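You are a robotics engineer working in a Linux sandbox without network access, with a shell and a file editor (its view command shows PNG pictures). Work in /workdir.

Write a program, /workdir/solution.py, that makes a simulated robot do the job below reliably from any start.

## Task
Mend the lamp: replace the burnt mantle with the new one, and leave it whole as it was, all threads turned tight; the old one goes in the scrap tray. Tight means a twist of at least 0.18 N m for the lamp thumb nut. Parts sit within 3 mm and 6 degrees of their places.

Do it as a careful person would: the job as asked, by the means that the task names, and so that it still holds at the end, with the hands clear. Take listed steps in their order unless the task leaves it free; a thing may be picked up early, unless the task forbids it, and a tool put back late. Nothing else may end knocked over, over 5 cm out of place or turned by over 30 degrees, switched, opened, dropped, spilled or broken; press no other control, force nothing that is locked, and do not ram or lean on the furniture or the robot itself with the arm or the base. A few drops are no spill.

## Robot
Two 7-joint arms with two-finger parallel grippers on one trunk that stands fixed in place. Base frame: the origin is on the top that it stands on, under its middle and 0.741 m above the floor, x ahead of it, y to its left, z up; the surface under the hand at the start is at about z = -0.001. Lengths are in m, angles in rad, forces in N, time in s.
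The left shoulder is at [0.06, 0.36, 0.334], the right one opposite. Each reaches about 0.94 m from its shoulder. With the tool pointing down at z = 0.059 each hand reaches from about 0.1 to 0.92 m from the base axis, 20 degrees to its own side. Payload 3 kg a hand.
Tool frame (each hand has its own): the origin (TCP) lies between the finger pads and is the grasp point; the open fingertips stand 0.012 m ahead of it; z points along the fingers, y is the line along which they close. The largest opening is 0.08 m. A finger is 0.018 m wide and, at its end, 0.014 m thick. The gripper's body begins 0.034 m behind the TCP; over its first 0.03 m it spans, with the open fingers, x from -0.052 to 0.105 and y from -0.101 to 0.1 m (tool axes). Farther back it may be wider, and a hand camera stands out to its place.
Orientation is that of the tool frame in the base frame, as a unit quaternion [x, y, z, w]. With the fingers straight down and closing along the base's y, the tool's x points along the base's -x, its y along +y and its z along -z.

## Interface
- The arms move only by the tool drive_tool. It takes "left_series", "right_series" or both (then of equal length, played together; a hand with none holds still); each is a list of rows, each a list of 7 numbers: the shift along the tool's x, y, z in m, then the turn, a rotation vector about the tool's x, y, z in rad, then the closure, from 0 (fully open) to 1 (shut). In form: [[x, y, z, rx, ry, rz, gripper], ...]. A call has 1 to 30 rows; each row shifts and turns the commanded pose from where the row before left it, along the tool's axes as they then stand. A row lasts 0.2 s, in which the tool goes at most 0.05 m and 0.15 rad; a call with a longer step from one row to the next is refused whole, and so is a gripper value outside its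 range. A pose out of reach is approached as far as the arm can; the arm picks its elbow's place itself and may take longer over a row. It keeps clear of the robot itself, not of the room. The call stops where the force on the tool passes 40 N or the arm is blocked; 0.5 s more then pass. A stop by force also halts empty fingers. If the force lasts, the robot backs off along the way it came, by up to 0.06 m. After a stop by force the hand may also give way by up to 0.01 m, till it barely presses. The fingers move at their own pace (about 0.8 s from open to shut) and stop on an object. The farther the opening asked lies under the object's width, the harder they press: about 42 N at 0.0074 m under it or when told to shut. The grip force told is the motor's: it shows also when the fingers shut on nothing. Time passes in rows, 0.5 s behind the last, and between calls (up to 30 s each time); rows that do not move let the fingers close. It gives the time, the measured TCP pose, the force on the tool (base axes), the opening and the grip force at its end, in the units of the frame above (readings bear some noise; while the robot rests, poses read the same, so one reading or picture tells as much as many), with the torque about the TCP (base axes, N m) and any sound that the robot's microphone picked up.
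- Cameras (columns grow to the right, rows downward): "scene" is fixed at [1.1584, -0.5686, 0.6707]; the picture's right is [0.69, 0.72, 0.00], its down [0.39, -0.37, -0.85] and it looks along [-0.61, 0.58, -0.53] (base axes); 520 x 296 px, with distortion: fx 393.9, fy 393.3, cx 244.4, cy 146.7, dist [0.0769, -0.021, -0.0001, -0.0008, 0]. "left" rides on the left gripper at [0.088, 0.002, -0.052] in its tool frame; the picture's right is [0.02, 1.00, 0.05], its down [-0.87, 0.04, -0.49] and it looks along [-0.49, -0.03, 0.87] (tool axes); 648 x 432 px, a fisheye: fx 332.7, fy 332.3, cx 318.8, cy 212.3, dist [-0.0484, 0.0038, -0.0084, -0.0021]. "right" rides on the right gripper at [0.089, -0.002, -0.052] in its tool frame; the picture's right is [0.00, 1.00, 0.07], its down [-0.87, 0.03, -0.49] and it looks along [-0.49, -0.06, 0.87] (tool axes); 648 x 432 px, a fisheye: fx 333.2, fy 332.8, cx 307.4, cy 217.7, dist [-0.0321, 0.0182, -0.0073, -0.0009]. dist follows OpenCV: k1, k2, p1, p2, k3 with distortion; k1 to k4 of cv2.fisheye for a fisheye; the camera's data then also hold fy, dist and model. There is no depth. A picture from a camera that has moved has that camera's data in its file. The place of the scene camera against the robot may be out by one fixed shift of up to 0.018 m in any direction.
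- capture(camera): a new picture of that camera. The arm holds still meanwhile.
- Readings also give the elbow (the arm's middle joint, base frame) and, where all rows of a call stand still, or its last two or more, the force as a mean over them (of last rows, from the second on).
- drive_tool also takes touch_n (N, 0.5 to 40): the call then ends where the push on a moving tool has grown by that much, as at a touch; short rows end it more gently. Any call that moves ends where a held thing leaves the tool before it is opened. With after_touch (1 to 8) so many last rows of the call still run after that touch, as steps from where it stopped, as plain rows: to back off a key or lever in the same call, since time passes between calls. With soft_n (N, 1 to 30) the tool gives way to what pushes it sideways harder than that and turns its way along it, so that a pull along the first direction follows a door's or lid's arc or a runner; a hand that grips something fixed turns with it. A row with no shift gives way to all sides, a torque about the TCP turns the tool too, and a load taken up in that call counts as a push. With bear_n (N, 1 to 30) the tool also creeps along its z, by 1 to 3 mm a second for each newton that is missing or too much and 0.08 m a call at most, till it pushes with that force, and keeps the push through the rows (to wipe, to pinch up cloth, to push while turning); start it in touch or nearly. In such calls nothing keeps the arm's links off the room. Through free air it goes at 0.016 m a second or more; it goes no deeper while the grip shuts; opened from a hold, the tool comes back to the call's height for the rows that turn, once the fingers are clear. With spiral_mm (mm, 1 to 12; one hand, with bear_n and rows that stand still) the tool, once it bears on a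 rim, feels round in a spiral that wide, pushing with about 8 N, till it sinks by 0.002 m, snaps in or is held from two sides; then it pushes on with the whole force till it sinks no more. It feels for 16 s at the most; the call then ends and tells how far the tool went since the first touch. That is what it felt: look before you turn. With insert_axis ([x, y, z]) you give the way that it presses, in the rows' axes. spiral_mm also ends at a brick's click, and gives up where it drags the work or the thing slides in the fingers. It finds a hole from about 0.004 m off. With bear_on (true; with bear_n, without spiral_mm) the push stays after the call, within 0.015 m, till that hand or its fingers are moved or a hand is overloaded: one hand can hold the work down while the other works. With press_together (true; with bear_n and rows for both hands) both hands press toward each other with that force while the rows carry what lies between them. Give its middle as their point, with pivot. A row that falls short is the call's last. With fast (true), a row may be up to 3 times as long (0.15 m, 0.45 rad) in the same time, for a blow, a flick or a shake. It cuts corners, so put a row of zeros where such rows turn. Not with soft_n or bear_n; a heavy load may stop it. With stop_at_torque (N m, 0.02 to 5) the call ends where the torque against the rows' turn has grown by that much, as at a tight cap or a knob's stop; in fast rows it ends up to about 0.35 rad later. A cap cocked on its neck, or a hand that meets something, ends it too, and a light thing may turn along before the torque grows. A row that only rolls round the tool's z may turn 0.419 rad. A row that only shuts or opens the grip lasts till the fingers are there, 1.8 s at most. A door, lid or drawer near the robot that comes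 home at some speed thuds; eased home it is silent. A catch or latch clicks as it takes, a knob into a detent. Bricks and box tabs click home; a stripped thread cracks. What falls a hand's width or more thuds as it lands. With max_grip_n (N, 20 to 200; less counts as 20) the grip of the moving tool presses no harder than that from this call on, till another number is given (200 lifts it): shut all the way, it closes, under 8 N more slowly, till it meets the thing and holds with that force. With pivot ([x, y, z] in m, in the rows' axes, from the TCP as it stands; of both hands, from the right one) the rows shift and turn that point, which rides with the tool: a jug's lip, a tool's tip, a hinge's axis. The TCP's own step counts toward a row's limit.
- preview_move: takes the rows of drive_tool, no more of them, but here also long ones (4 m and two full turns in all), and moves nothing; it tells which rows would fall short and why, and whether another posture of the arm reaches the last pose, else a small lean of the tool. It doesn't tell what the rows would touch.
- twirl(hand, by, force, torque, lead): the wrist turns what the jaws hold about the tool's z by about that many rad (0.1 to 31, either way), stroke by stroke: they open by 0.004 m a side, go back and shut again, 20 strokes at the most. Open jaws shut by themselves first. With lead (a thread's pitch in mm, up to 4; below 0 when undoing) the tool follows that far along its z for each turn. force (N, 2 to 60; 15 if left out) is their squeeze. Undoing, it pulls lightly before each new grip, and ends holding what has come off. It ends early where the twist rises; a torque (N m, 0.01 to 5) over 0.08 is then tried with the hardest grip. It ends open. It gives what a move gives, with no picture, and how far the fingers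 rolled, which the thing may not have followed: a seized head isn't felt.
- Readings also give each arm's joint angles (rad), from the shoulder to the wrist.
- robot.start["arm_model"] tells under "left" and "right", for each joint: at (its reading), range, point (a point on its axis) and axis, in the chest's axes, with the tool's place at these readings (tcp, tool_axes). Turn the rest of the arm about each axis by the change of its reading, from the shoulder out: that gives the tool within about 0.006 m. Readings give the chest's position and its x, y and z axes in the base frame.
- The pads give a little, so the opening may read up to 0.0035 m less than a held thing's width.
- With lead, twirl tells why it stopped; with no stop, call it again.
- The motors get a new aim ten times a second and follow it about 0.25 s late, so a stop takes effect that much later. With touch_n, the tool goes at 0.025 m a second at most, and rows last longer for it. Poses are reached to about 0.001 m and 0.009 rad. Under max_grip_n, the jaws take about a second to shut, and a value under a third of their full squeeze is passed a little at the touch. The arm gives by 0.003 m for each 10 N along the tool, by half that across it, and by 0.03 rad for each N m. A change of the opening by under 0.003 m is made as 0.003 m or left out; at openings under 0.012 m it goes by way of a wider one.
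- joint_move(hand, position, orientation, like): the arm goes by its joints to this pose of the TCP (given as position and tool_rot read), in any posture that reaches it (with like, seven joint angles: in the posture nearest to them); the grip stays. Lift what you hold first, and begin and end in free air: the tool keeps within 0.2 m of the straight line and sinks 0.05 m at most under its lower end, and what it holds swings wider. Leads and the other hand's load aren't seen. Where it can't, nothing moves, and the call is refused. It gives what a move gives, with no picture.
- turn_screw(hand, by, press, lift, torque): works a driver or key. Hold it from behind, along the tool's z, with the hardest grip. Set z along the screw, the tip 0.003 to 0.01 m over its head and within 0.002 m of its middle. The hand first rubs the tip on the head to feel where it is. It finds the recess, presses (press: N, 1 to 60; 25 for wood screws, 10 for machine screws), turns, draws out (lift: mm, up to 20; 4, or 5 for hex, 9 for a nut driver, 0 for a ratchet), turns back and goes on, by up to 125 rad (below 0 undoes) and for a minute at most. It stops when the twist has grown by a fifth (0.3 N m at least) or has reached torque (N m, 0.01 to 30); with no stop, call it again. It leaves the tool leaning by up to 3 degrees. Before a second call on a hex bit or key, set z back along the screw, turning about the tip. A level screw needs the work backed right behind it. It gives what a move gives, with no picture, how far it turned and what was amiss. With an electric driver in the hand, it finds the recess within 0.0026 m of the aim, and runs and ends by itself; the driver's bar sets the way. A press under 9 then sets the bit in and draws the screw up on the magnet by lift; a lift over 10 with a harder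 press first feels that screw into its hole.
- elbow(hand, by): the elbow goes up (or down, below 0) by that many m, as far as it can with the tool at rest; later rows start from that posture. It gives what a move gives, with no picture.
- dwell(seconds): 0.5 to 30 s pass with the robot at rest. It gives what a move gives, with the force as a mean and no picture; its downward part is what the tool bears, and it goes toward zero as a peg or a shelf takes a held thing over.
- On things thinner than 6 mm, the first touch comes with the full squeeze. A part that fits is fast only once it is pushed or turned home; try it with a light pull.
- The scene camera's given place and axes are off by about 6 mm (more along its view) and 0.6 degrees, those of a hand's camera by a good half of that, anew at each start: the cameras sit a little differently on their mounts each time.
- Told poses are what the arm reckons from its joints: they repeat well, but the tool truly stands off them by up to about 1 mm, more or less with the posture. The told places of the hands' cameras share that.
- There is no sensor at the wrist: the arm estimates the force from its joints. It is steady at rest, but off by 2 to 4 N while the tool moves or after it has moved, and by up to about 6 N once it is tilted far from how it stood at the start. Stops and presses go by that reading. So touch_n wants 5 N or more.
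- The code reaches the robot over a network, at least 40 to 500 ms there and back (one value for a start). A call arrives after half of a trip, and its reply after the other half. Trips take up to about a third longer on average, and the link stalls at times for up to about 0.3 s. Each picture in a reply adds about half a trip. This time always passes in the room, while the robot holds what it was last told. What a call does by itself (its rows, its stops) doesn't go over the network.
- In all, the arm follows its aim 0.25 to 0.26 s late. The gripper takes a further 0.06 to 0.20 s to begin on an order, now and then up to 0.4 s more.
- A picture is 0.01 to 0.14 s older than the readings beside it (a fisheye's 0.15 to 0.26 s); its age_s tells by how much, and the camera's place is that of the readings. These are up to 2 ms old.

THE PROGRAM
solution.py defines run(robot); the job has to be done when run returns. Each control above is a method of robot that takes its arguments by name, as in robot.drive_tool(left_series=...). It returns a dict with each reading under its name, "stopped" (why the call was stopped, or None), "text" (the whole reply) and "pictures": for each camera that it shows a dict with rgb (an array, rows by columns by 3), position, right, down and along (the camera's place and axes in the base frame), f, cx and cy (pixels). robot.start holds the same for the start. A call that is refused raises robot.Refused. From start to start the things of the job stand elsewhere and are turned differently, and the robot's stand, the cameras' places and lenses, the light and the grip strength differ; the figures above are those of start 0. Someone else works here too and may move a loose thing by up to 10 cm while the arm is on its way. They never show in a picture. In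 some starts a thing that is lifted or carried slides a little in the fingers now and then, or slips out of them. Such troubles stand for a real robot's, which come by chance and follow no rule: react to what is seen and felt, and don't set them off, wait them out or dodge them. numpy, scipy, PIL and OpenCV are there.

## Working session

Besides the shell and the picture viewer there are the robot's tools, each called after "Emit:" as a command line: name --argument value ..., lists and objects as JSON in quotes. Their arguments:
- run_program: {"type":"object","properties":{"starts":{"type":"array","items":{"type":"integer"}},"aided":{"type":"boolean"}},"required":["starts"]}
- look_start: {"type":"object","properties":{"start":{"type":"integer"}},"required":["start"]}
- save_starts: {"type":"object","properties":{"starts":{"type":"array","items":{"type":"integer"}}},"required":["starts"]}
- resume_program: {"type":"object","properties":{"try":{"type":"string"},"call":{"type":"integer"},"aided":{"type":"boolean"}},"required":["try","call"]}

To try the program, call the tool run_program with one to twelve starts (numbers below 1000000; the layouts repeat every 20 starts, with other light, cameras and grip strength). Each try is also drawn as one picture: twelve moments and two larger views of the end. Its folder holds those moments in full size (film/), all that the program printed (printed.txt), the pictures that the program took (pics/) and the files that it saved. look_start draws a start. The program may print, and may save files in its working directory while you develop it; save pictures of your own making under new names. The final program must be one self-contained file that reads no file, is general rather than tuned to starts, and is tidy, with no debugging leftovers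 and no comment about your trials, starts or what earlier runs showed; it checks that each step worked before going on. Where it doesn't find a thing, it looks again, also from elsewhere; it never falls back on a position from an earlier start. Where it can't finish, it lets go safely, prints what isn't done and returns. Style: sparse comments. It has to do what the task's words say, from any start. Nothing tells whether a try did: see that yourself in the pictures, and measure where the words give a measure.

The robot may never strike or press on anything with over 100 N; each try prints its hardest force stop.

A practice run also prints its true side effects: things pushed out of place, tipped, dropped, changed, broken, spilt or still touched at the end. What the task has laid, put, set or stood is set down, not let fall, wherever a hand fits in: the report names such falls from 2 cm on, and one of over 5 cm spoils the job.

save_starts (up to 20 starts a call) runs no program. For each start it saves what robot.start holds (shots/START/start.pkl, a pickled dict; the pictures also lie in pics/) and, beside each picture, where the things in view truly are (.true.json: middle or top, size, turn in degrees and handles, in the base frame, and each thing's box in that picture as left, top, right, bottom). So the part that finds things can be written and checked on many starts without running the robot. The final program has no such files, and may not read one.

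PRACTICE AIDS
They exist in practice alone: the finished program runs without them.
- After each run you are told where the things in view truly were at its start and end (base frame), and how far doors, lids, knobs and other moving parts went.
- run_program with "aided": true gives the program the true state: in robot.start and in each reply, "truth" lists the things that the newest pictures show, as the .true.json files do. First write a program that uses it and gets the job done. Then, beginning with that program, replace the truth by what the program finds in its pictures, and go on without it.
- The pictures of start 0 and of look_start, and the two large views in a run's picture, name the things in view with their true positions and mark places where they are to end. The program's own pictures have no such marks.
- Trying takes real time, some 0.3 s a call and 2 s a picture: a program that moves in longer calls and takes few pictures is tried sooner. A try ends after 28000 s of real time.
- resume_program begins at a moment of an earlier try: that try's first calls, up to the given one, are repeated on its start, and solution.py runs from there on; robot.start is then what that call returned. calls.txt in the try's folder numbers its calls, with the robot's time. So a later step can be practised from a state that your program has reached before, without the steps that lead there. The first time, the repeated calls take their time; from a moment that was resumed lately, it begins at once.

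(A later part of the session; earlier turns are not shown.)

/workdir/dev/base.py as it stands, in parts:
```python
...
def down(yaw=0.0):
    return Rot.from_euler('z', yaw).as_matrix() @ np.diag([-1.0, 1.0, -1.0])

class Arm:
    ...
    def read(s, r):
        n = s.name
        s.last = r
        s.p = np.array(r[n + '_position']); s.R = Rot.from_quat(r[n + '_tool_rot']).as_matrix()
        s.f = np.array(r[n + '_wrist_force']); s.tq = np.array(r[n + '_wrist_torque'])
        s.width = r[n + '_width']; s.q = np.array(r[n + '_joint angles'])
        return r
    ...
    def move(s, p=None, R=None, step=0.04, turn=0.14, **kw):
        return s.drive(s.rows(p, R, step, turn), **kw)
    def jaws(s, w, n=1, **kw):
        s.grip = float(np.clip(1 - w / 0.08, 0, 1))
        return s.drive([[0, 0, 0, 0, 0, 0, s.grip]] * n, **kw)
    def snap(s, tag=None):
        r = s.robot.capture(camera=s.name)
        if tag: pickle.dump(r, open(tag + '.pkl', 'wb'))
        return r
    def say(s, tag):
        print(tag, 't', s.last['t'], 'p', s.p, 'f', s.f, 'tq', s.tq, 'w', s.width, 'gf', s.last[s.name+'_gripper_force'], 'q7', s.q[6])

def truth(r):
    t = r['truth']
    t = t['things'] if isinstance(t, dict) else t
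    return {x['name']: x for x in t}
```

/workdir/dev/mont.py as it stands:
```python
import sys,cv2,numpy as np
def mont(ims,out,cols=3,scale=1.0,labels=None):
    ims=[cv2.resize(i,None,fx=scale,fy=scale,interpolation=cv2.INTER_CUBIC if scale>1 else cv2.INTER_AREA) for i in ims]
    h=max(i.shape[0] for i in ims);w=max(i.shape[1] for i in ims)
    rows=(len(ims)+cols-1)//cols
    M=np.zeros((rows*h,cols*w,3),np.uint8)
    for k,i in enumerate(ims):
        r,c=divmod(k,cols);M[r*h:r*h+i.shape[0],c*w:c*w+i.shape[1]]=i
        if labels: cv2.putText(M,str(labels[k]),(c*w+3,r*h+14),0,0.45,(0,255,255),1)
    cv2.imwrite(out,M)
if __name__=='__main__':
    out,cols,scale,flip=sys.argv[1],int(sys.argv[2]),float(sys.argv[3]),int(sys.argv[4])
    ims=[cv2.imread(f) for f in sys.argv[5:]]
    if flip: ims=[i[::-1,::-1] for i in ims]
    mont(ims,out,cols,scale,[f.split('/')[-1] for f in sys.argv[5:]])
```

View /workdir/v/a.png

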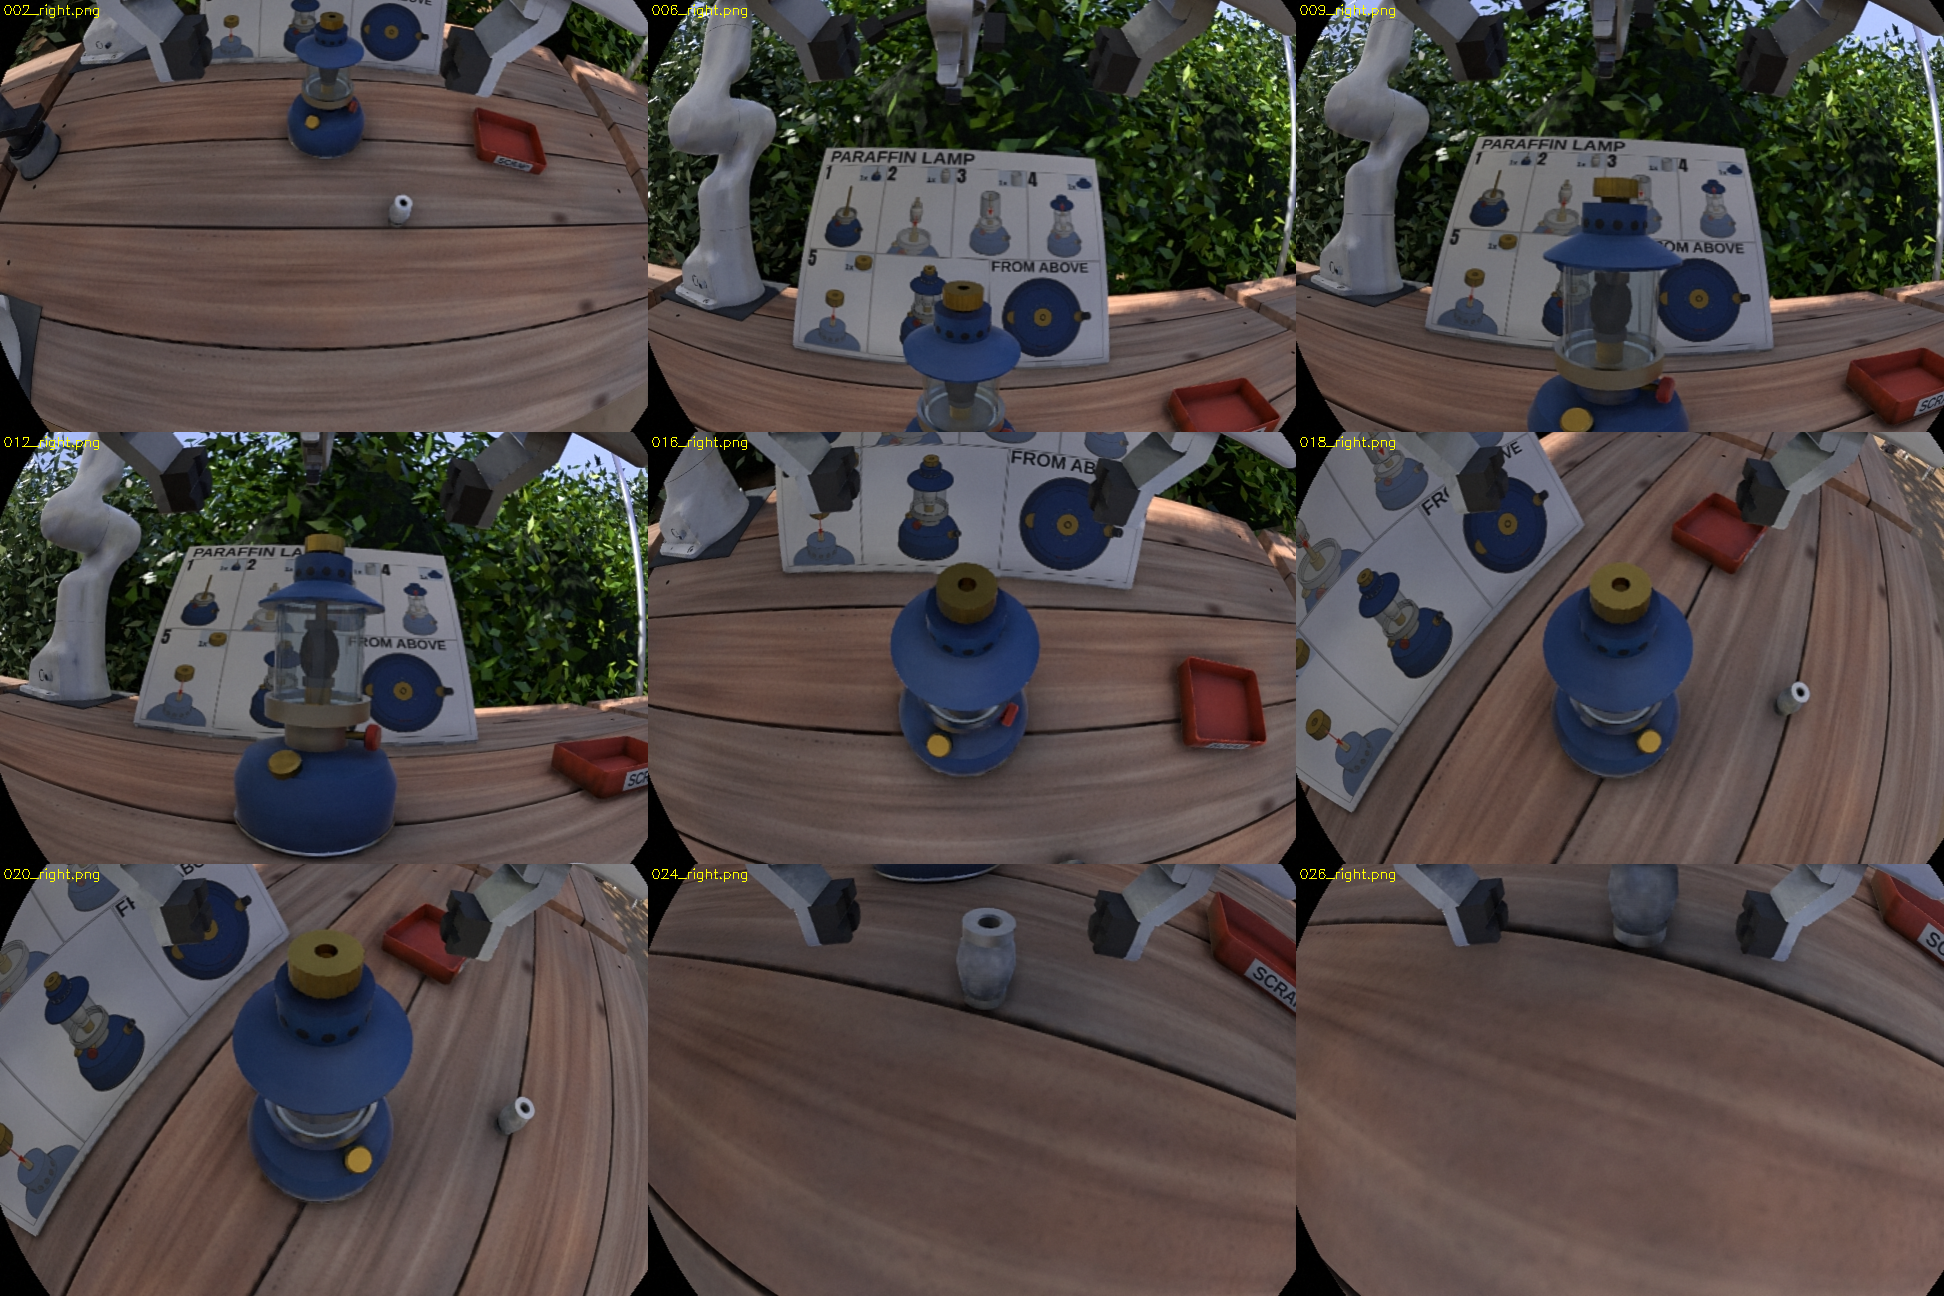

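```bash
cd /workdir; cat > dev/cam.py <<'E'
import numpy as np, cv2, json
class Cam:
    def __init__(s, pic):
        s.rgb = pic['rgb']; s.p = np.array(pic['position'], float)
        s.R = np.array([pic['right'], pic['down'], pic['along']], float).T
        s.f = np.array([pic['f'], pic.get('fy', pic['f'])]); s.c = np.array([pic['cx'], pic['cy']])
        s.k = np.array(pic['dist'], float); s.fish = pic['model'] == 'fisheye'
    def project(s, P):
        q = (np.asarray(P, float) - s.p) @ s.R
        if s.fish:
            r = np.hypot(q[..., 0], q[..., 1]) + 1e-12
            t = np.arctan2(r, q[..., 2]); t2 = t * t; k = s.k
            d = t * (1 + t2 * (k[0] + t2 * (k[1] + t2 * (k[2] + t2 * k[3]))))
            return q[..., :2] * (d / r)[..., None] * s.f + s.c
        xy = q[..., :2] / q[..., 2:]; r2 = (xy ** 2).sum(-1, keepdims=True)
        return xy * (1 + s.k[0] * r2 + s.k[1] * r2 * r2) * s.f + s.c
def load(f):
    d=json.load(open(f.replace('.png','.json'))); d['rgb']=cv2.imread(f)[:,:,::-1].copy(); return d
def side(cam,c,w,z0,z1,res):
    d=np.array(c[:2])-cam.p[:2]; d/=np.linalg.norm(d); u=np.array([d[1],-d[0],0])
    a,z=np.meshgrid(np.arange(-w,w,res),np.arange(z1,z0,-res))
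    P=np.array([c[0],c[1],0])+a[...,None]*u+z[...,None]*np.array([0,0,1.])
    uv=cam.project(P).astype(np.float32)
    im=cv2.remap(cam.rgb,uv[...,0],uv[...,1],cv2.INTER_CUBIC)[:,:,::-1].copy()
    im=(255*(im/255.)**0.7).astype(np.uint8)
    for zz in np.arange(np.ceil(z0*100)/100,z1,0.01):
        y=int(round((z1-zz)/res)); cv2.line(im,(0,y),(15,y),(0,255,255)); cv2.putText(im,'%d'%round(zz*1000),(17,y+4),0,0.4,(0,255,255))
        for aa in np.arange(-0.05,0.051,0.01): cv2.circle(im,(int(round((aa+w)/res)),y),1,(0,255,255),-1)
    return im
E
cd dev; python3 - <<'E'
from cam import *; from mont import mont
ims=[side(Cam(load(f'../runs/002_start0/pics/{n}_right.png')),[0.54,0.045],0.06,-0.005,0.195,0.0002) for n in ['009','012']]
mont(ims,'../v/a.png',2)
E
```

```text
(no output)
```

View /workdir/v/a.png

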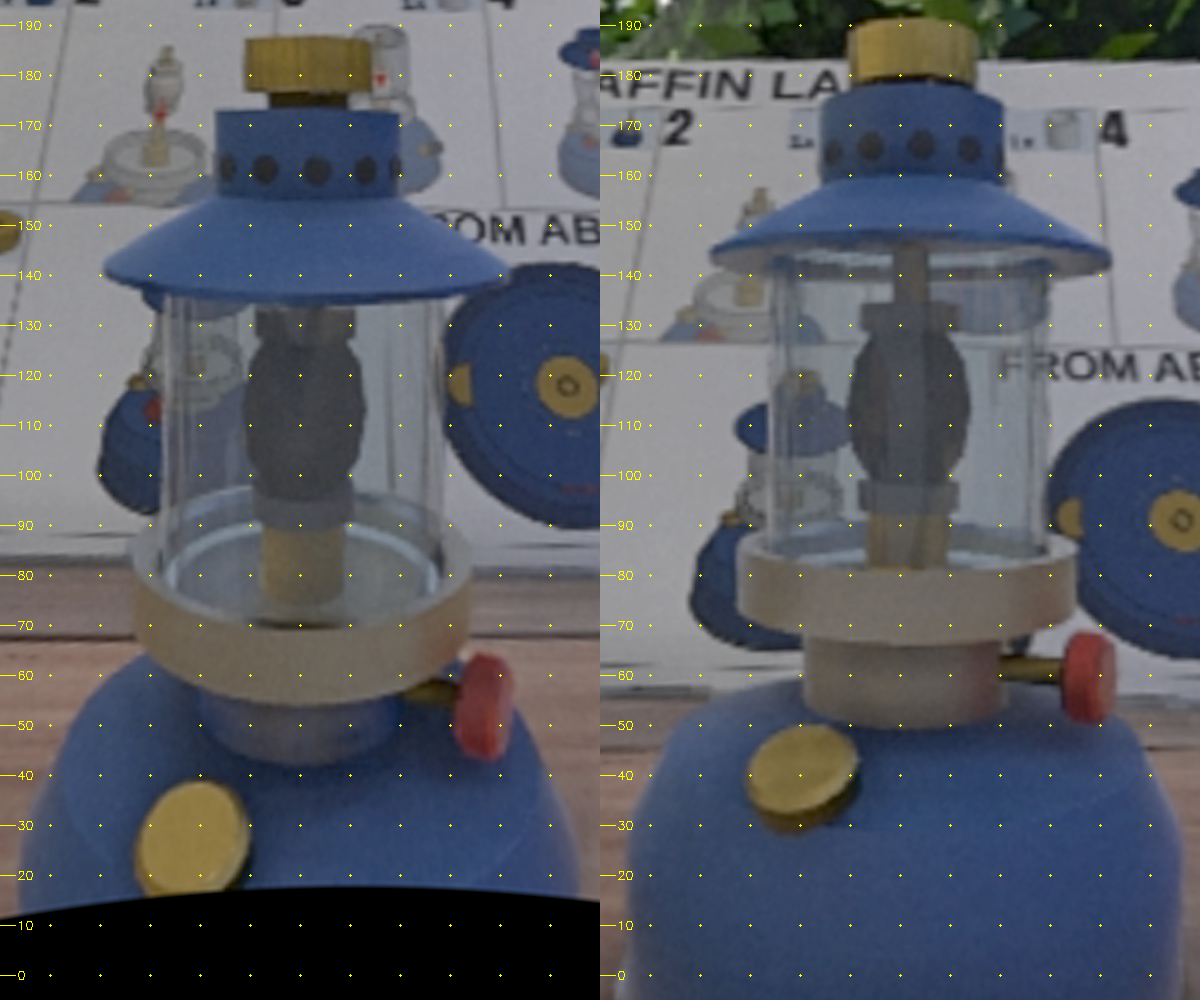

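```bash
cd /workdir; cat dev/base.py > solution.py; cat >> solution.py <<'E'

def brief(r):
    return '\n'.join(l for l in r['text'].split('\n') if not l.startswith(('left_','chest','right_elbow')))
def tsay(r,*names):
    T=truth(r)
    for n in names:
        if n in T: print('   ',n,T[n]['centre'],T[n]['yaw'],T[n]['tilt'])
def run(robot):
    T = truth(robot.start)
    a = Arm(robot, 'right'); b=Arm(robot,'left')
    c = np.array(T['lamp thumb nut']['centre'])
    a.move([0.5,-0.12,0.36], down(0))
    b.move([0.5,0.12,0.47], down(-np.pi/2) @ Rot.from_euler('y', -1.05).as_matrix())
    b.say('b'); a.say('a'); b.snap('h0')
    a.move([0.5,-0.12,0.36], down(np.pi/2)); b.snap('h1')
    b.move([0.45,0.3,0.45], down(0))
    a.jaws(0.05)
    a.move([c[0], c[1], 0.24], down(np.pi/2))
    a.move([c[0], c[1], 0.1865]); a.say('at')
    a.snap()
    r=a.jaws(0.0,max_grip_n=20); print(brief(r))
    a.snap()
    for k in range(6):
        r=a.read(robot.twirl(hand='right',by=-6.28,force=30,torque=1.0,lead=-1.5)); print(brief(r)); tsay(r,'lamp thumb nut','paraffin lamp','lamp hood')
        a.snap()
        if r['right_gripper_force']>5: break
E
```

```text
(no output)
```

Emit:
run_program --starts '[0]' --aided true

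```text
start 0: the program ran to its end; ended at 237 s after 24 calls; force stops 0; side effects: the hand isn't clear of pl hood; pl nut was turned back after it was tightened; picture: runs/003_start0/film.png
truly, at the start (base frame, m): paraffin lamp middle [0.543, 0.052, 0.09], turned 66.0 degrees; new mantle middle [0.633, -0.098, 0.019], turned -12.0 degrees; lamp globe middle [0.54, 0.045, 0.111], turned 66.0 degrees; lamp hood middle [0.54, 0.045, 0.156], turned 66.0 degrees; lamp thumb nut middle [0.54, 0.045, 0.179], turned 66.0 degrees; burnt mantle middle [0.54, 0.045, 0.112], turned 66.0 degrees; scrap top [0.836, 0.051, 0.002], turned -8.0 degrees; leaflet middle [0.518, 0.32, 0.141], turned 0.0 degrees
truly, at the end (base frame, m): paraffin lamp middle [0.543, 0.052, 0.09], turned 66.0 degrees; new mantle middle [0.633, -0.098, 0.019], turned -12.0 degrees; lamp globe middle [0.54, 0.045, 0.111], turned 66.0 degrees; lamp hood middle [0.54, 0.045, 0.156], turned 66.0 degrees; lamp thumb nut middle [0.54, 0.045, 0.186], turned 74.0 degrees; burnt mantle middle [0.54, 0.045, 0.112], turned 66.0 degrees; scrap top [0.836, 0.051, 0.002], turned -8.0 degrees; leaflet middle [0.518, 0.32, 0.141], turned 0.0 degrees; scrap tray middle [0.836, 0.051, 0.012], turned -8.0 degrees
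] 66.0 0
t: 90.9
right_position: [0.5394, 0.0443, 0.1881]
right_tool_rot: [-0.706, 0.708, 0.001, 0.004]
right_wrist_force: [-0.3, 1.0, 0.0]
right_mean force: [-0.18, 1.28, -0.11]
right_wrist_torque: [0.08, -0.01, 0.08]
right_width: 0.0391
right_gripper_force: 0.1
right_joint angles: [0.372, 0.422, 0.353, 1.911, -0.192, 0.831, -0.744]
fingers rolled: -6.283
strokes: 4
    lamp thumb nut [0.54, 0.045, 0.181] 67.0 0
    paraffin lamp [0.543, 0.052, 0.09] 66.0 0
    lamp hood [0.54, 0.045, 0.156] 66.0 0
t: 126.9
right_position: [0.5396, 0.0444, 0.1896]
right_tool_rot: [0.708, -0.706, 0.002, -0.004]
right_wrist_force: [0.1, -1.4, -0.4]
right_mean force: [0.19, -1.44, -0.32]
right_wrist_torque: [0.36, -0.1, 0.07]
right_width: 0.039
right_gripper_force: 0.1
right_joint angles: [0.347, 0.424, 0.38, 1.909, -0.213, 0.836, -0.733]
fingers rolled: -6.283
strokes: 4
    lamp thumb nut [0.54, 0.045, 0.182] 69.0 0
    paraffin lamp [0.543, 0.052, 0.09] 66.0 0
    lamp hood [0.54, 0.045, 0.156] 66.0 0
t: 163.6
right_position: [0.5395, 0.0445, 0.1911]
right_tool_rot: [0.709, -0.705, 0.004, -0.004]
right_wrist_force: [-1.9, -1.4, -1.6]
right_mean force: [-1.89, -1.38, -1.68]
right_wrist_torque: [0.22, -0.3, 0.08]
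right_width: 0.0388
right_gripper_force: 0.0
right_joint angles: [0.333, 0.426, 0.398, 1.908, -0.223, 0.843, -0.728]
fingers rolled: -6.283
strokes: 4
    lamp thumb nut [0.54, 0.045, 0.183] 73.0 0
    paraffin lamp [0.543, 0.052, 0.09] 66.0 0
    lamp hood [0.54, 0.045, 0.156] 66.0 0
t: 200.6
right_position: [0.5395, 0.0448, 0.1927]
right_tool_rot: [0.708, -0.706, 0.005, -0.004]
right_wrist_force: [-0.5, -1.2, -1.3]
right_mean force: [-0.43, -1.35, -1.2]
right_wrist_torque: [0.23, -0.15, 0.09]
right_width: 0.0388
right_gripper_force: 0.0
right_joint angles: [0.326, 0.426, 0.407, 1.904, -0.232, 0.848, -0.719]
fingers rolled: -6.283
strokes: 4
    lamp thumb nut [0.54, 0.045, 0.184] 74.0 0
    paraffin lamp [0.543, 0.052, 0.09] 66.0 0
    lamp hood [0.54, 0.045, 0.156] 66.0 0
t: 237.0
right_position: [0.5394, 0.0443, 0.1945]
right_tool_rot: [-0.707, 0.708, -0.007, 0.001]
right_wrist_force: [-0.1, -1.4, -0.9]
right_mean force: [-0.24, -1.59, -0.66]
right_wrist_torque: [0.34, -0.02, -0.1]
right_width: 0.0388
right_gripper_force: 0.0
right_joint angles: [0.325, 0.422, 0.41, 1.902, -0.237, 0.857, -0.71]
fingers rolled: -6.283
strokes: 4
    lamp thumb nut [0.54, 0.045, 0.186] 74.0 0
    paraffin lamp [0.543, 0.052, 0.09] 66.0 0
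    lamp hood [0.54, 0.045, 0.156] 66.0 0
```

Emit:
save_starts --starts '[20,21,22,23,30,39,40,50,59,79]'

```text
shots/20: start.pkl, pics/000_scene.true.json, pics/000_right.true.json, pics/000_left.true.json
shots/21: start.pkl, pics/000_scene.true.json, pics/000_right.true.json, pics/000_left.true.json
shots/22: start.pkl, pics/000_scene.true.json, pics/000_right.true.json, pics/000_left.true.json
shots/23: start.pkl, pics/000_scene.true.json, pics/000_right.true.json, pics/000_left.true.json
shots/30: start.pkl, pics/000_scene.true.json, pics/000_right.true.json, pics/000_left.true.json
shots/39: start.pkl, pics/000_scene.true.json, pics/000_right.true.json, pics/000_left.true.json
shots/40: start.pkl, pics/000_scene.true.json, pics/000_right.true.json, pics/000_left.true.json
shots/50: start.pkl, pics/000_scene.true.json, pics/000_right.true.json, pics/000_left.true.json
shots/59: start.pkl, pics/000_scene.true.json, pics/000_right.true.json, pics/000_left.true.json
shots/79: start.pkl, pics/000_scene.true.json, pics/000_right.true.json, pics/000_left.true.json
```

```bash
cd /workdir; head -42 runs/003_start0/printed.txt; python3 - <<'E'
import json,pickle,numpy as np
for s in [0,20,40,1,21,10,30,50,19,39,59,79]:
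    T={}
    for c in ['scene','left','right']:
        for t in json.load(open(f'shots/{s}/pics/000_{c}.true.json'))['things']:
            T[t['name']]=t
    d=pickle.load(open(f'shots/{s}/start.pkl','rb'))
    print('---',s,d['left_position'],d['right_position'],d['pictures']['scene']['position'],[(T[n]['centre'],T[n]['size'][0]) for n in ['lamp hood','new mantle'] if n in T])
from scipy.spatial.transform import Rotation as Rot
A=[]
for s in list(range(24))+[30,39,40,50,59,79]:
    d=pickle.load(open(f'shots/{s}/start.pkl','rb'))
    for h in ['left','right']:
        R=Rot.from_quat(d[h+'_tool_rot']).as_matrix(); p=d['pictures'][h]
        A.append([*(R.T@(p['position']-d[h+'_position'])),*(R.T@p['along']),p['f'],p['cx'],p['cy']])
A=np.array(A);np.set_printoptions(precision=3,suppress=True);print(A.min(0));print(A.max(0))
E
python3 dev/mont.py v/a.png 2 1.3 1 $(ls runs/003_start0/pics/*left.png | tail -2) $(ls runs/003_start0/pics/*right.png | sed -n '3p;$p')
```

```text
b t 5.0 p [0.4999 0.1197 0.4711] f [-1.2  0.4  1.3] tq [0.28 0.14 0.16] w 0.08 gf 0.1 q7 -1.738
a t 1.6 p [ 0.4995 -0.1199  0.3602] f [ 0.5 -0.6 -0.3] tq [ 0.23 -0.18  0.05] w 0.08 gf 0.0 q7 0.469
at t 16.0 p [0.5399 0.045  0.1864] f [-1.1 -1.7 -0.5] tq [ 0.33 -0.04 -0.02] w 0.05 gf 0.1 q7 -0.791
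t: 18.2
right_position: [0.5397, 0.0449, 0.1861]
right_tool_rot: [-0.707, 0.707, 0.0, 0.0]
right_wrist_force: [-1.0, -1.1, 0.1]
right_mean force: [-1.14, -1.44, -0.27]
right_wrist_torque: [0.28, -0.11, -0.02]
right_width: 0.0253
right_gripper_force: 20.3
right_joint angles: [0.489, 0.417, 0.229, 1.904, -0.122, 0.834, -0.791]
right joints allow a turn about the tool's z of: [3.491, -3.316]
t: 54.3
right_position: [0.5396, 0.0443, 0.1873]
right_tool_rot: [-0.706, 0.708, 0.001, 0.002]
right_wrist_force: [-0.1, -2.1, -0.3]
right_mean force: [-0.07, -2.14, -0.35]
right_wrist_torque: [0.29, -0.11, 0.14]
right_width: 0.0391
right_gripper_force: 0.1
right_joint angles: [0.414, 0.419, 0.307, 1.909, -0.162, 0.833, -0.763]
fingers rolled: -6.283
strokes: 4
    lamp thumb nut [0.54, 0.045, 0.18] 67.0 0
    paraffin lamp [0.543, 0.052, 0.09] 66.0 0
    lamp hood [0.54, 0.045, 0.156] 66.0 0
t: 90.9
right_position: [0.5394, 0.0443, 0.1881]
right_tool_rot: [-0.706, 0.708, 0.001, 0.004]
right_wrist_force: [-0.3, 1.0, 0.0]
right_mean force: [-0.18, 1.28, -0.11]
right_wrist_torque: [0.08, -0.01, 0.08]
right_width: 0.0391
right_gripper_force: 0.1
right_joint angles: [0.372, 0.422, 0.353, 1.911, -0.192, 0.831, -0.744]
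fingers rolled: -6.283
strokes: 4
    lamp thumb nut [0.54, 0.045, 0.181] 67.0 0
    paraffin lamp [0.543, 0.052, 0.09] 66.0 0
    lamp hood [0.54, 0.045, 0.156] 66.0 0
t: 126.9
--- 0 [0.5159, 0.1926, 0.3453] [0.5824, -0.27, 0.3865] [ 1.1584 -0.5686  0.6707] [([0.54, 0.045, 0.156], 0.08), ([0.633, -0.098, 0.019], 0.025)]
--- 20 [0.5333, 0.217, 0.4441] [0.5214, -0.2043, 0.387] [ 1.3664 -0.485   1.0906] [([0.54, 0.044, 0.156], 0.08), ([0.633, -0.098, 0.019], 0.025)]
--- 40 [0.4976, 0.2534, 0.4118] [0.5694, -0.2024, 0.4173] [-0.0668 -0.2393  0.6382] [([0.54, 0.045, 0.156], 0.08), ([0.633, -0.098, 0.019], 0.025)]
--- 1 [0.5501, 0.2105, 0.3992] [0.4537, -0.2729, 0.3916] [0.9117 0.3026 0.764 ] [([0.468, -0.051, 0.171], 0.087), ([0.596, -0.027, 0.022], 0.027)]
--- 21 [0.5076, 0.1293, 0.4259] [0.4461, -0.286, 0.4149] [-0.0441  0.2672  0.8317] [([0.468, -0.051, 0.171], 0.087), ([0.596, -0.028, 0.022], 0.027)]
--- 10 [0.3652, 0.5469, 0.3878] [0.513, 0.0903, 0.3877] [ 0.2052 -0.5261  0.6571] [([0.291, 0.262, 0.153], 0.081), ([0.302, 0.143, 0.014], 0.026)]
--- 30 [0.3654, 0.4897, 0.4298] [0.481, 0.0637, 0.425] [ 0.1895 -0.6582  0.3584] [([0.291, 0.262, 0.153], 0.081), ([0.302, 0.143, 0.014], 0.026)]
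--- 50 [0.3863, 0.5752, 0.4204] [0.5874, 0.0306, 0.4042] [ 0.4205 -0.6353  0.3698] [([0.291, 0.262, 0.153], 0.081), ([0.302, 0.143, 0.014], 0.026)]
--- 19 [0.3874, 0.4587, 0.4373] [0.4856, 0.0194, 0.4213] [-0.1818 -0.323   0.9113] [([0.184, 0.137, 0.151], 0.081), ([0.067, 0.24, 0.013], 0.025)]
--- 39 [0.3916, 0.5457, 0.4217] [0.5494, 0.107, 0.3489] [-0.5403 -0.2997  1.0869] [([0.184, 0.137, 0.151], 0.081), ([0.067, 0.24, 0.013], 0.025)]
--- 59 [0.3993, 0.4712, 0.408] [0.5312, 0.0544, 0.3644] [-0.1844 -0.3271  0.8847] [([0.184, 0.137, 0.151], 0.081), ([0.067, 0.24, 0.013], 0.025)]
--- 79 [0.3986, 0.5408, 0.435] [0.4807, 0.0654, 0.3843] [-0.1869 -0.2887  0.8914] [([0.184, 0.137, 0.151], 0.081), ([0.067, 0.24, 0.013], 0.025)]
[  0.081  -0.007  -0.053  -0.63   -0.064   0.774 299.9   304.6   203.   ]
[  0.095   0.006  -0.047  -0.49    0.069   0.872 358.5   343.4   226.7  ]
```

View /workdir/v/a.png

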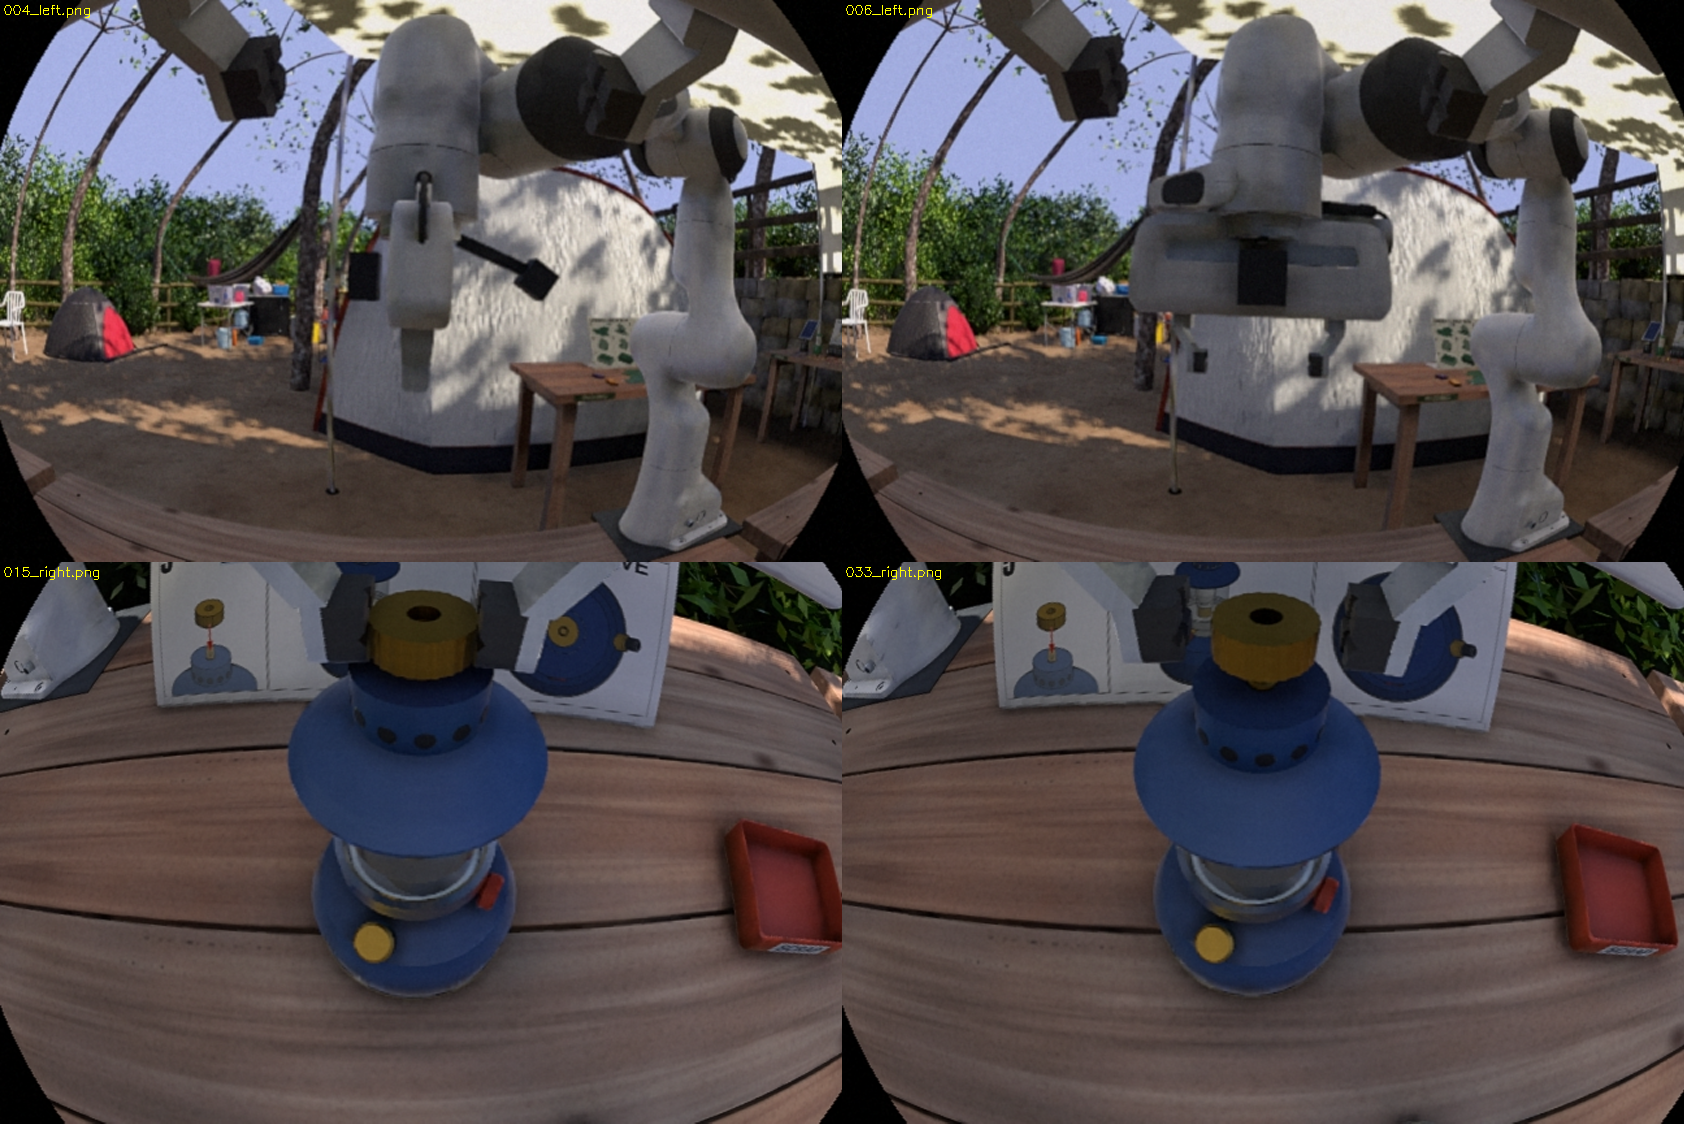

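```bash
cd /workdir; cat >> dev/base.py <<'E'

def brief(r):
    return ' | '.join(l for l in r['text'].split('\n') if not l.startswith(('left_','chest','right_elbow','right_tool','right_joint','right joints')))
def tsay(r,*names):
    T=truth(r)
    for n in names:
        if n in T: print('   ',n,T[n]['centre'],T[n]['yaw'],T[n]['tilt'])
def slant(az, tilt):
    return down(az+np.pi) @ Rot.from_euler('y', tilt).as_matrix()
E
cat dev/base.py > solution.py; cat >> solution.py <<'E'

def run(robot):
    a = Arm(robot, 'right'); b=Arm(robot,'left')
    c=np.array([0.54,0.045,0]); Z=np.array([0,0,1.])
    for k in range(8):
        r=a.read(robot.twirl(hand='right',by=-3.14,force=20,lead=-1.15)); print(brief(r)); tsay(r,'lamp thumb nut')
        if r['right_gripper_force']>5: break
    a.grip=1
    a.move(c+0.24*Z,down(np.pi/2)); a.snap(); a.say('up')
    n=np.array([0.40,-0.16,0])
    a.move(n+0.24*Z); a.move(n+0.03*Z); a.say('over')
    r=a.move(n+0.008*Z,step=0.002,touch_n=5); print(brief(r)); tsay(a.snap(),'lamp thumb nut')
    a.jaws(0.06); a.move(n+0.06*Z); tsay(a.snap(),'lamp thumb nut')
    a.move(n+0.24*Z); a.move(c+0.22*Z); a.snap()
    a.move(c+0.170*Z); r=a.jaws(0,max_grip_n=25); print(brief(r)); a.snap()
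    r=a.move(c+0.23*Z,step=0.01); print(brief(r)); tsay(a.snap(),'lamp hood')
    h=np.array([0.32,-0.06,0])
    a.move(h+0.24*Z); a.move(h+0.045*Z)
    r=a.move(h+0.02*Z,step=0.002,touch_n=5); print(brief(r)); tsay(a.snap(),'lamp hood')
    a.jaws(0.08); a.move(h+0.08*Z); tsay(a.snap(),'lamp hood')
    a.move(h+0.24*Z); a.move(c+0.22*Z); a.snap()
    a.move(c+0.24*Z,down(3.0)); a.say('turn')
    az=0.7; d=np.array([np.cos(az),np.sin(az),0])
    a.move(c+0.24*Z-0.06*d,slant(az,1.1)); a.say('slant'); a.snap()
    a.move(c+0.13*Z-0.06*d); a.snap(); robot.capture(camera='scene')
    print(a.q)
    b.move([0.40,0.15,0.4],down(-2.0)); b.move([0.38,0.12,0.4],down(-2.6)@ Rot.from_euler('y', -0.6).as_matrix()); b.snap()
    b.move([0.45,0.3,0.45],down(-1.0))
E
```

```text
(no output)
```

Emit:
resume_program --try "003_start0" --call 23 --aided true

```text
start 0: the program ran to its end; ended at 347 s after 40 calls; force stops 0; side effects: none; picture: runs/005_start0/film.png
truly, at the start (base frame, m): paraffin lamp middle [0.543, 0.052, 0.09], turned 66.0 degrees; new mantle middle [0.633, -0.098, 0.019], turned -12.0 degrees; lamp globe middle [0.54, 0.045, 0.111], turned 66.0 degrees; lamp hood middle [0.54, 0.045, 0.156], turned 66.0 degrees; lamp thumb nut middle [0.54, 0.045, 0.179], turned 66.0 degrees; burnt mantle middle [0.54, 0.045, 0.112], turned 66.0 degrees; scrap top [0.836, 0.051, 0.002], turned -8.0 degrees; leaflet middle [0.518, 0.32, 0.141], turned 0.0 degrees
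truly, at the end (base frame, m): paraffin lamp middle [0.543, 0.052, 0.09], turned 67.0 degrees; new mantle middle [0.633, -0.098, 0.019], turned -12.0 degrees; lamp globe middle [0.54, 0.045, 0.111], turned 67.0 degrees; lamp hood middle [0.32, -0.06, 0.014], turned 67.0 degrees; lamp thumb nut middle [0.4, -0.16, 0.006], turned 75.0 degrees; burnt mantle middle [0.539, 0.045, 0.112], turned 67.0 degrees; scrap top [0.836, 0.051, 0.002], turned -8.0 degrees; leaflet middle [0.518, 0.32, 0.141], turned 0.0 degrees; scrap tray middle [0.836, 0.051, 0.012], turned -8.0 degrees
 3
    lamp thumb nut [0.54, 0.045, 0.187] 75.0 0
t: 293.0 | right_position: [0.539, 0.0449, 0.2007] | right_wrist_force: [-1.5, -1.3, -0.7] | right_wrist_torque: [0.38, -0.25, 0.14] | right_width: 0.0249 | right_gripper_force: 20.7 | fingers rolled: -2.967 | strokes: 2 | stopped: it has come off its thread and is still held
    lamp thumb nut [0.539, 0.045, 0.192] -115.0 2
up t 298.1 p [0.5393 0.0452 0.2402] f [ 0.6 -1.6  0.1] tq [0.27 0.07 0.08] w 0.0249 gf 21.1 q7 -0.744
over t 302.1 p [ 0.4012 -0.1592  0.0308] f [-0.1 -0.3  0. ] tq [0.03 0.   0.21] w 0.0249 gf 20.5 q7 -0.721
STOP stopped in row 10 (right hand): the force on the tool changed by as much as was asked; the commanded pose now lies on the row's line, as far along as the tool got
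t: 304.8 | right_position: [0.3999, -0.16, 0.0142] | right_wrist_force: [-0.5, -2.1, 1.8] | right_wrist_torque: [0.17, -0.27, 0.25] | right_width: 0.0249 | right_gripper_force: 20.8 | stopped in row 10 (right hand): the force on the tool changed by as much as was asked; the commanded pose now lies on the row's line, as far along as the tool got
    lamp thumb nut [0.4, -0.16, 0.006] 75.0 0
    lamp thumb nut [0.4, -0.16, 0.006] 75.0 0
t: 314.2 | right_position: [0.5402, 0.0449, 0.1707] | right_wrist_force: [-0.7, -1.5, 0.5] | right_mean force: [-0.88, -1.28, 0.64] | right_wrist_torque: [0.25, -0.01, 0.2] | right_width: 0.0367 | right_gripper_force: 24.6
t: 316.2 | right_position: [0.5405, 0.0447, 0.2311] | right_wrist_force: [-0.5, -0.7, -1.0] | right_wrist_torque: [0.2, -0.05, -0.05] | right_width: 0.0367 | right_gripper_force: 24.9
    lamp hood [0.54, 0.045, 0.216] 67.0 0
STOP stopped in row 10 (right hand): the force on the tool changed by as much as was asked; the commanded pose now lies on the row's line, as far along as the tool got
t: 322.9 | right_position: [0.3201, -0.0598, 0.0293] | right_wrist_force: [-0.1, -2.4, 1.2] | right_wrist_torque: [0.55, -0.17, 0.02] | right_width: 0.0367 | right_gripper_force: 24.8 | stopped in row 10 (right hand): the force on the tool changed by as much as was asked; the commanded pose now lies on the row's line, as far along as the tool got
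    lamp hood [0.32, -0.06, 0.014] 67.0 0
    lamp hood [0.32, -0.06, 0.014] 67.0 0
turn t 332.6 p [0.5393 0.0445 0.2399] f [ 0.9 -1.1 -1.6] tq [0.18 0.03 0.09] w 0.08 gf 0.1 q7 -2.011
slant t 335.5 p [0.4934 0.0068 0.2404] f [ 1.  -1.  -1.8] tq [ 0.57 -0.21  0.13] w 0.08 gf 0.1 q7 -0.599
[-0.841  1.377  1.3    2.429 -2.857  0.819 -1.569]
```

```bash
cd /workdir; head -8 runs/005_start0/printed.txt; tail -12 runs/005_start0/calls.txt; python3 dev/mont.py v/a.png 4 0.75 1 $(ls runs/005_start0/pics/*.png | tail -12)
```

```text
t: 260.4 | right_position: [0.5394, 0.045, 0.1951] | right_wrist_force: [-0.5, -1.6, -1.0] | right_mean force: [-0.4, -1.56, -1.13] | right_wrist_torque: [0.32, -0.06, 0.08] | right_width: 0.0388 | right_gripper_force: 0.0 | fingers rolled: -3.142 | strokes: 3
    lamp thumb nut [0.54, 0.045, 0.186] -105.0 0
t: 283.7 | right_position: [0.5396, 0.0443, 0.1954] | right_wrist_force: [-0.8, -1.7, -0.4] | right_mean force: [-0.7, -1.61, -0.44] | right_wrist_torque: [0.29, -0.07, -0.01] | right_width: 0.0388 | right_gripper_force: 0.1 | fingers rolled: -3.142 | strokes: 3
    lamp thumb nut [0.54, 0.045, 0.187] 75.0 0
t: 293.0 | right_position: [0.539, 0.0449, 0.2007] | right_wrist_force: [-1.5, -1.3, -0.7] | right_wrist_torque: [0.38, -0.25, 0.14] | right_width: 0.0249 | right_gripper_force: 20.7 | fingers rolled: -2.967 | strokes: 2 | stopped: it has come off its thread and is still held
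    lamp thumb nut [0.539, 0.045, 0.192] -115.0 2
up t 298.1 p [0.5393 0.0452 0.2402] f [ 0.6 -1.6  0.1] tq [0.27 0.07 0.08] w 0.0249 gf 21.1 q7 -0.744
over t 302.1 p [ 0.4012 -0.1592  0.0308] f [-0.1 -0.3  0. ] tq [0.03 0.   0.21] w 0.0249 gf 20.5 q7 -0.721
52 329.6 s drive_tool
53 329.8 s capture
54 332.6 s drive_tool
55 335.5 s drive_tool
56 335.6 s capture
57 337.2 s drive_tool
58 337.3 s capture
59 337.5 s capture
60 341.2 s drive_tool
61 343.2 s drive_tool
62 343.4 s capture
63 346.7 s drive_tool
```

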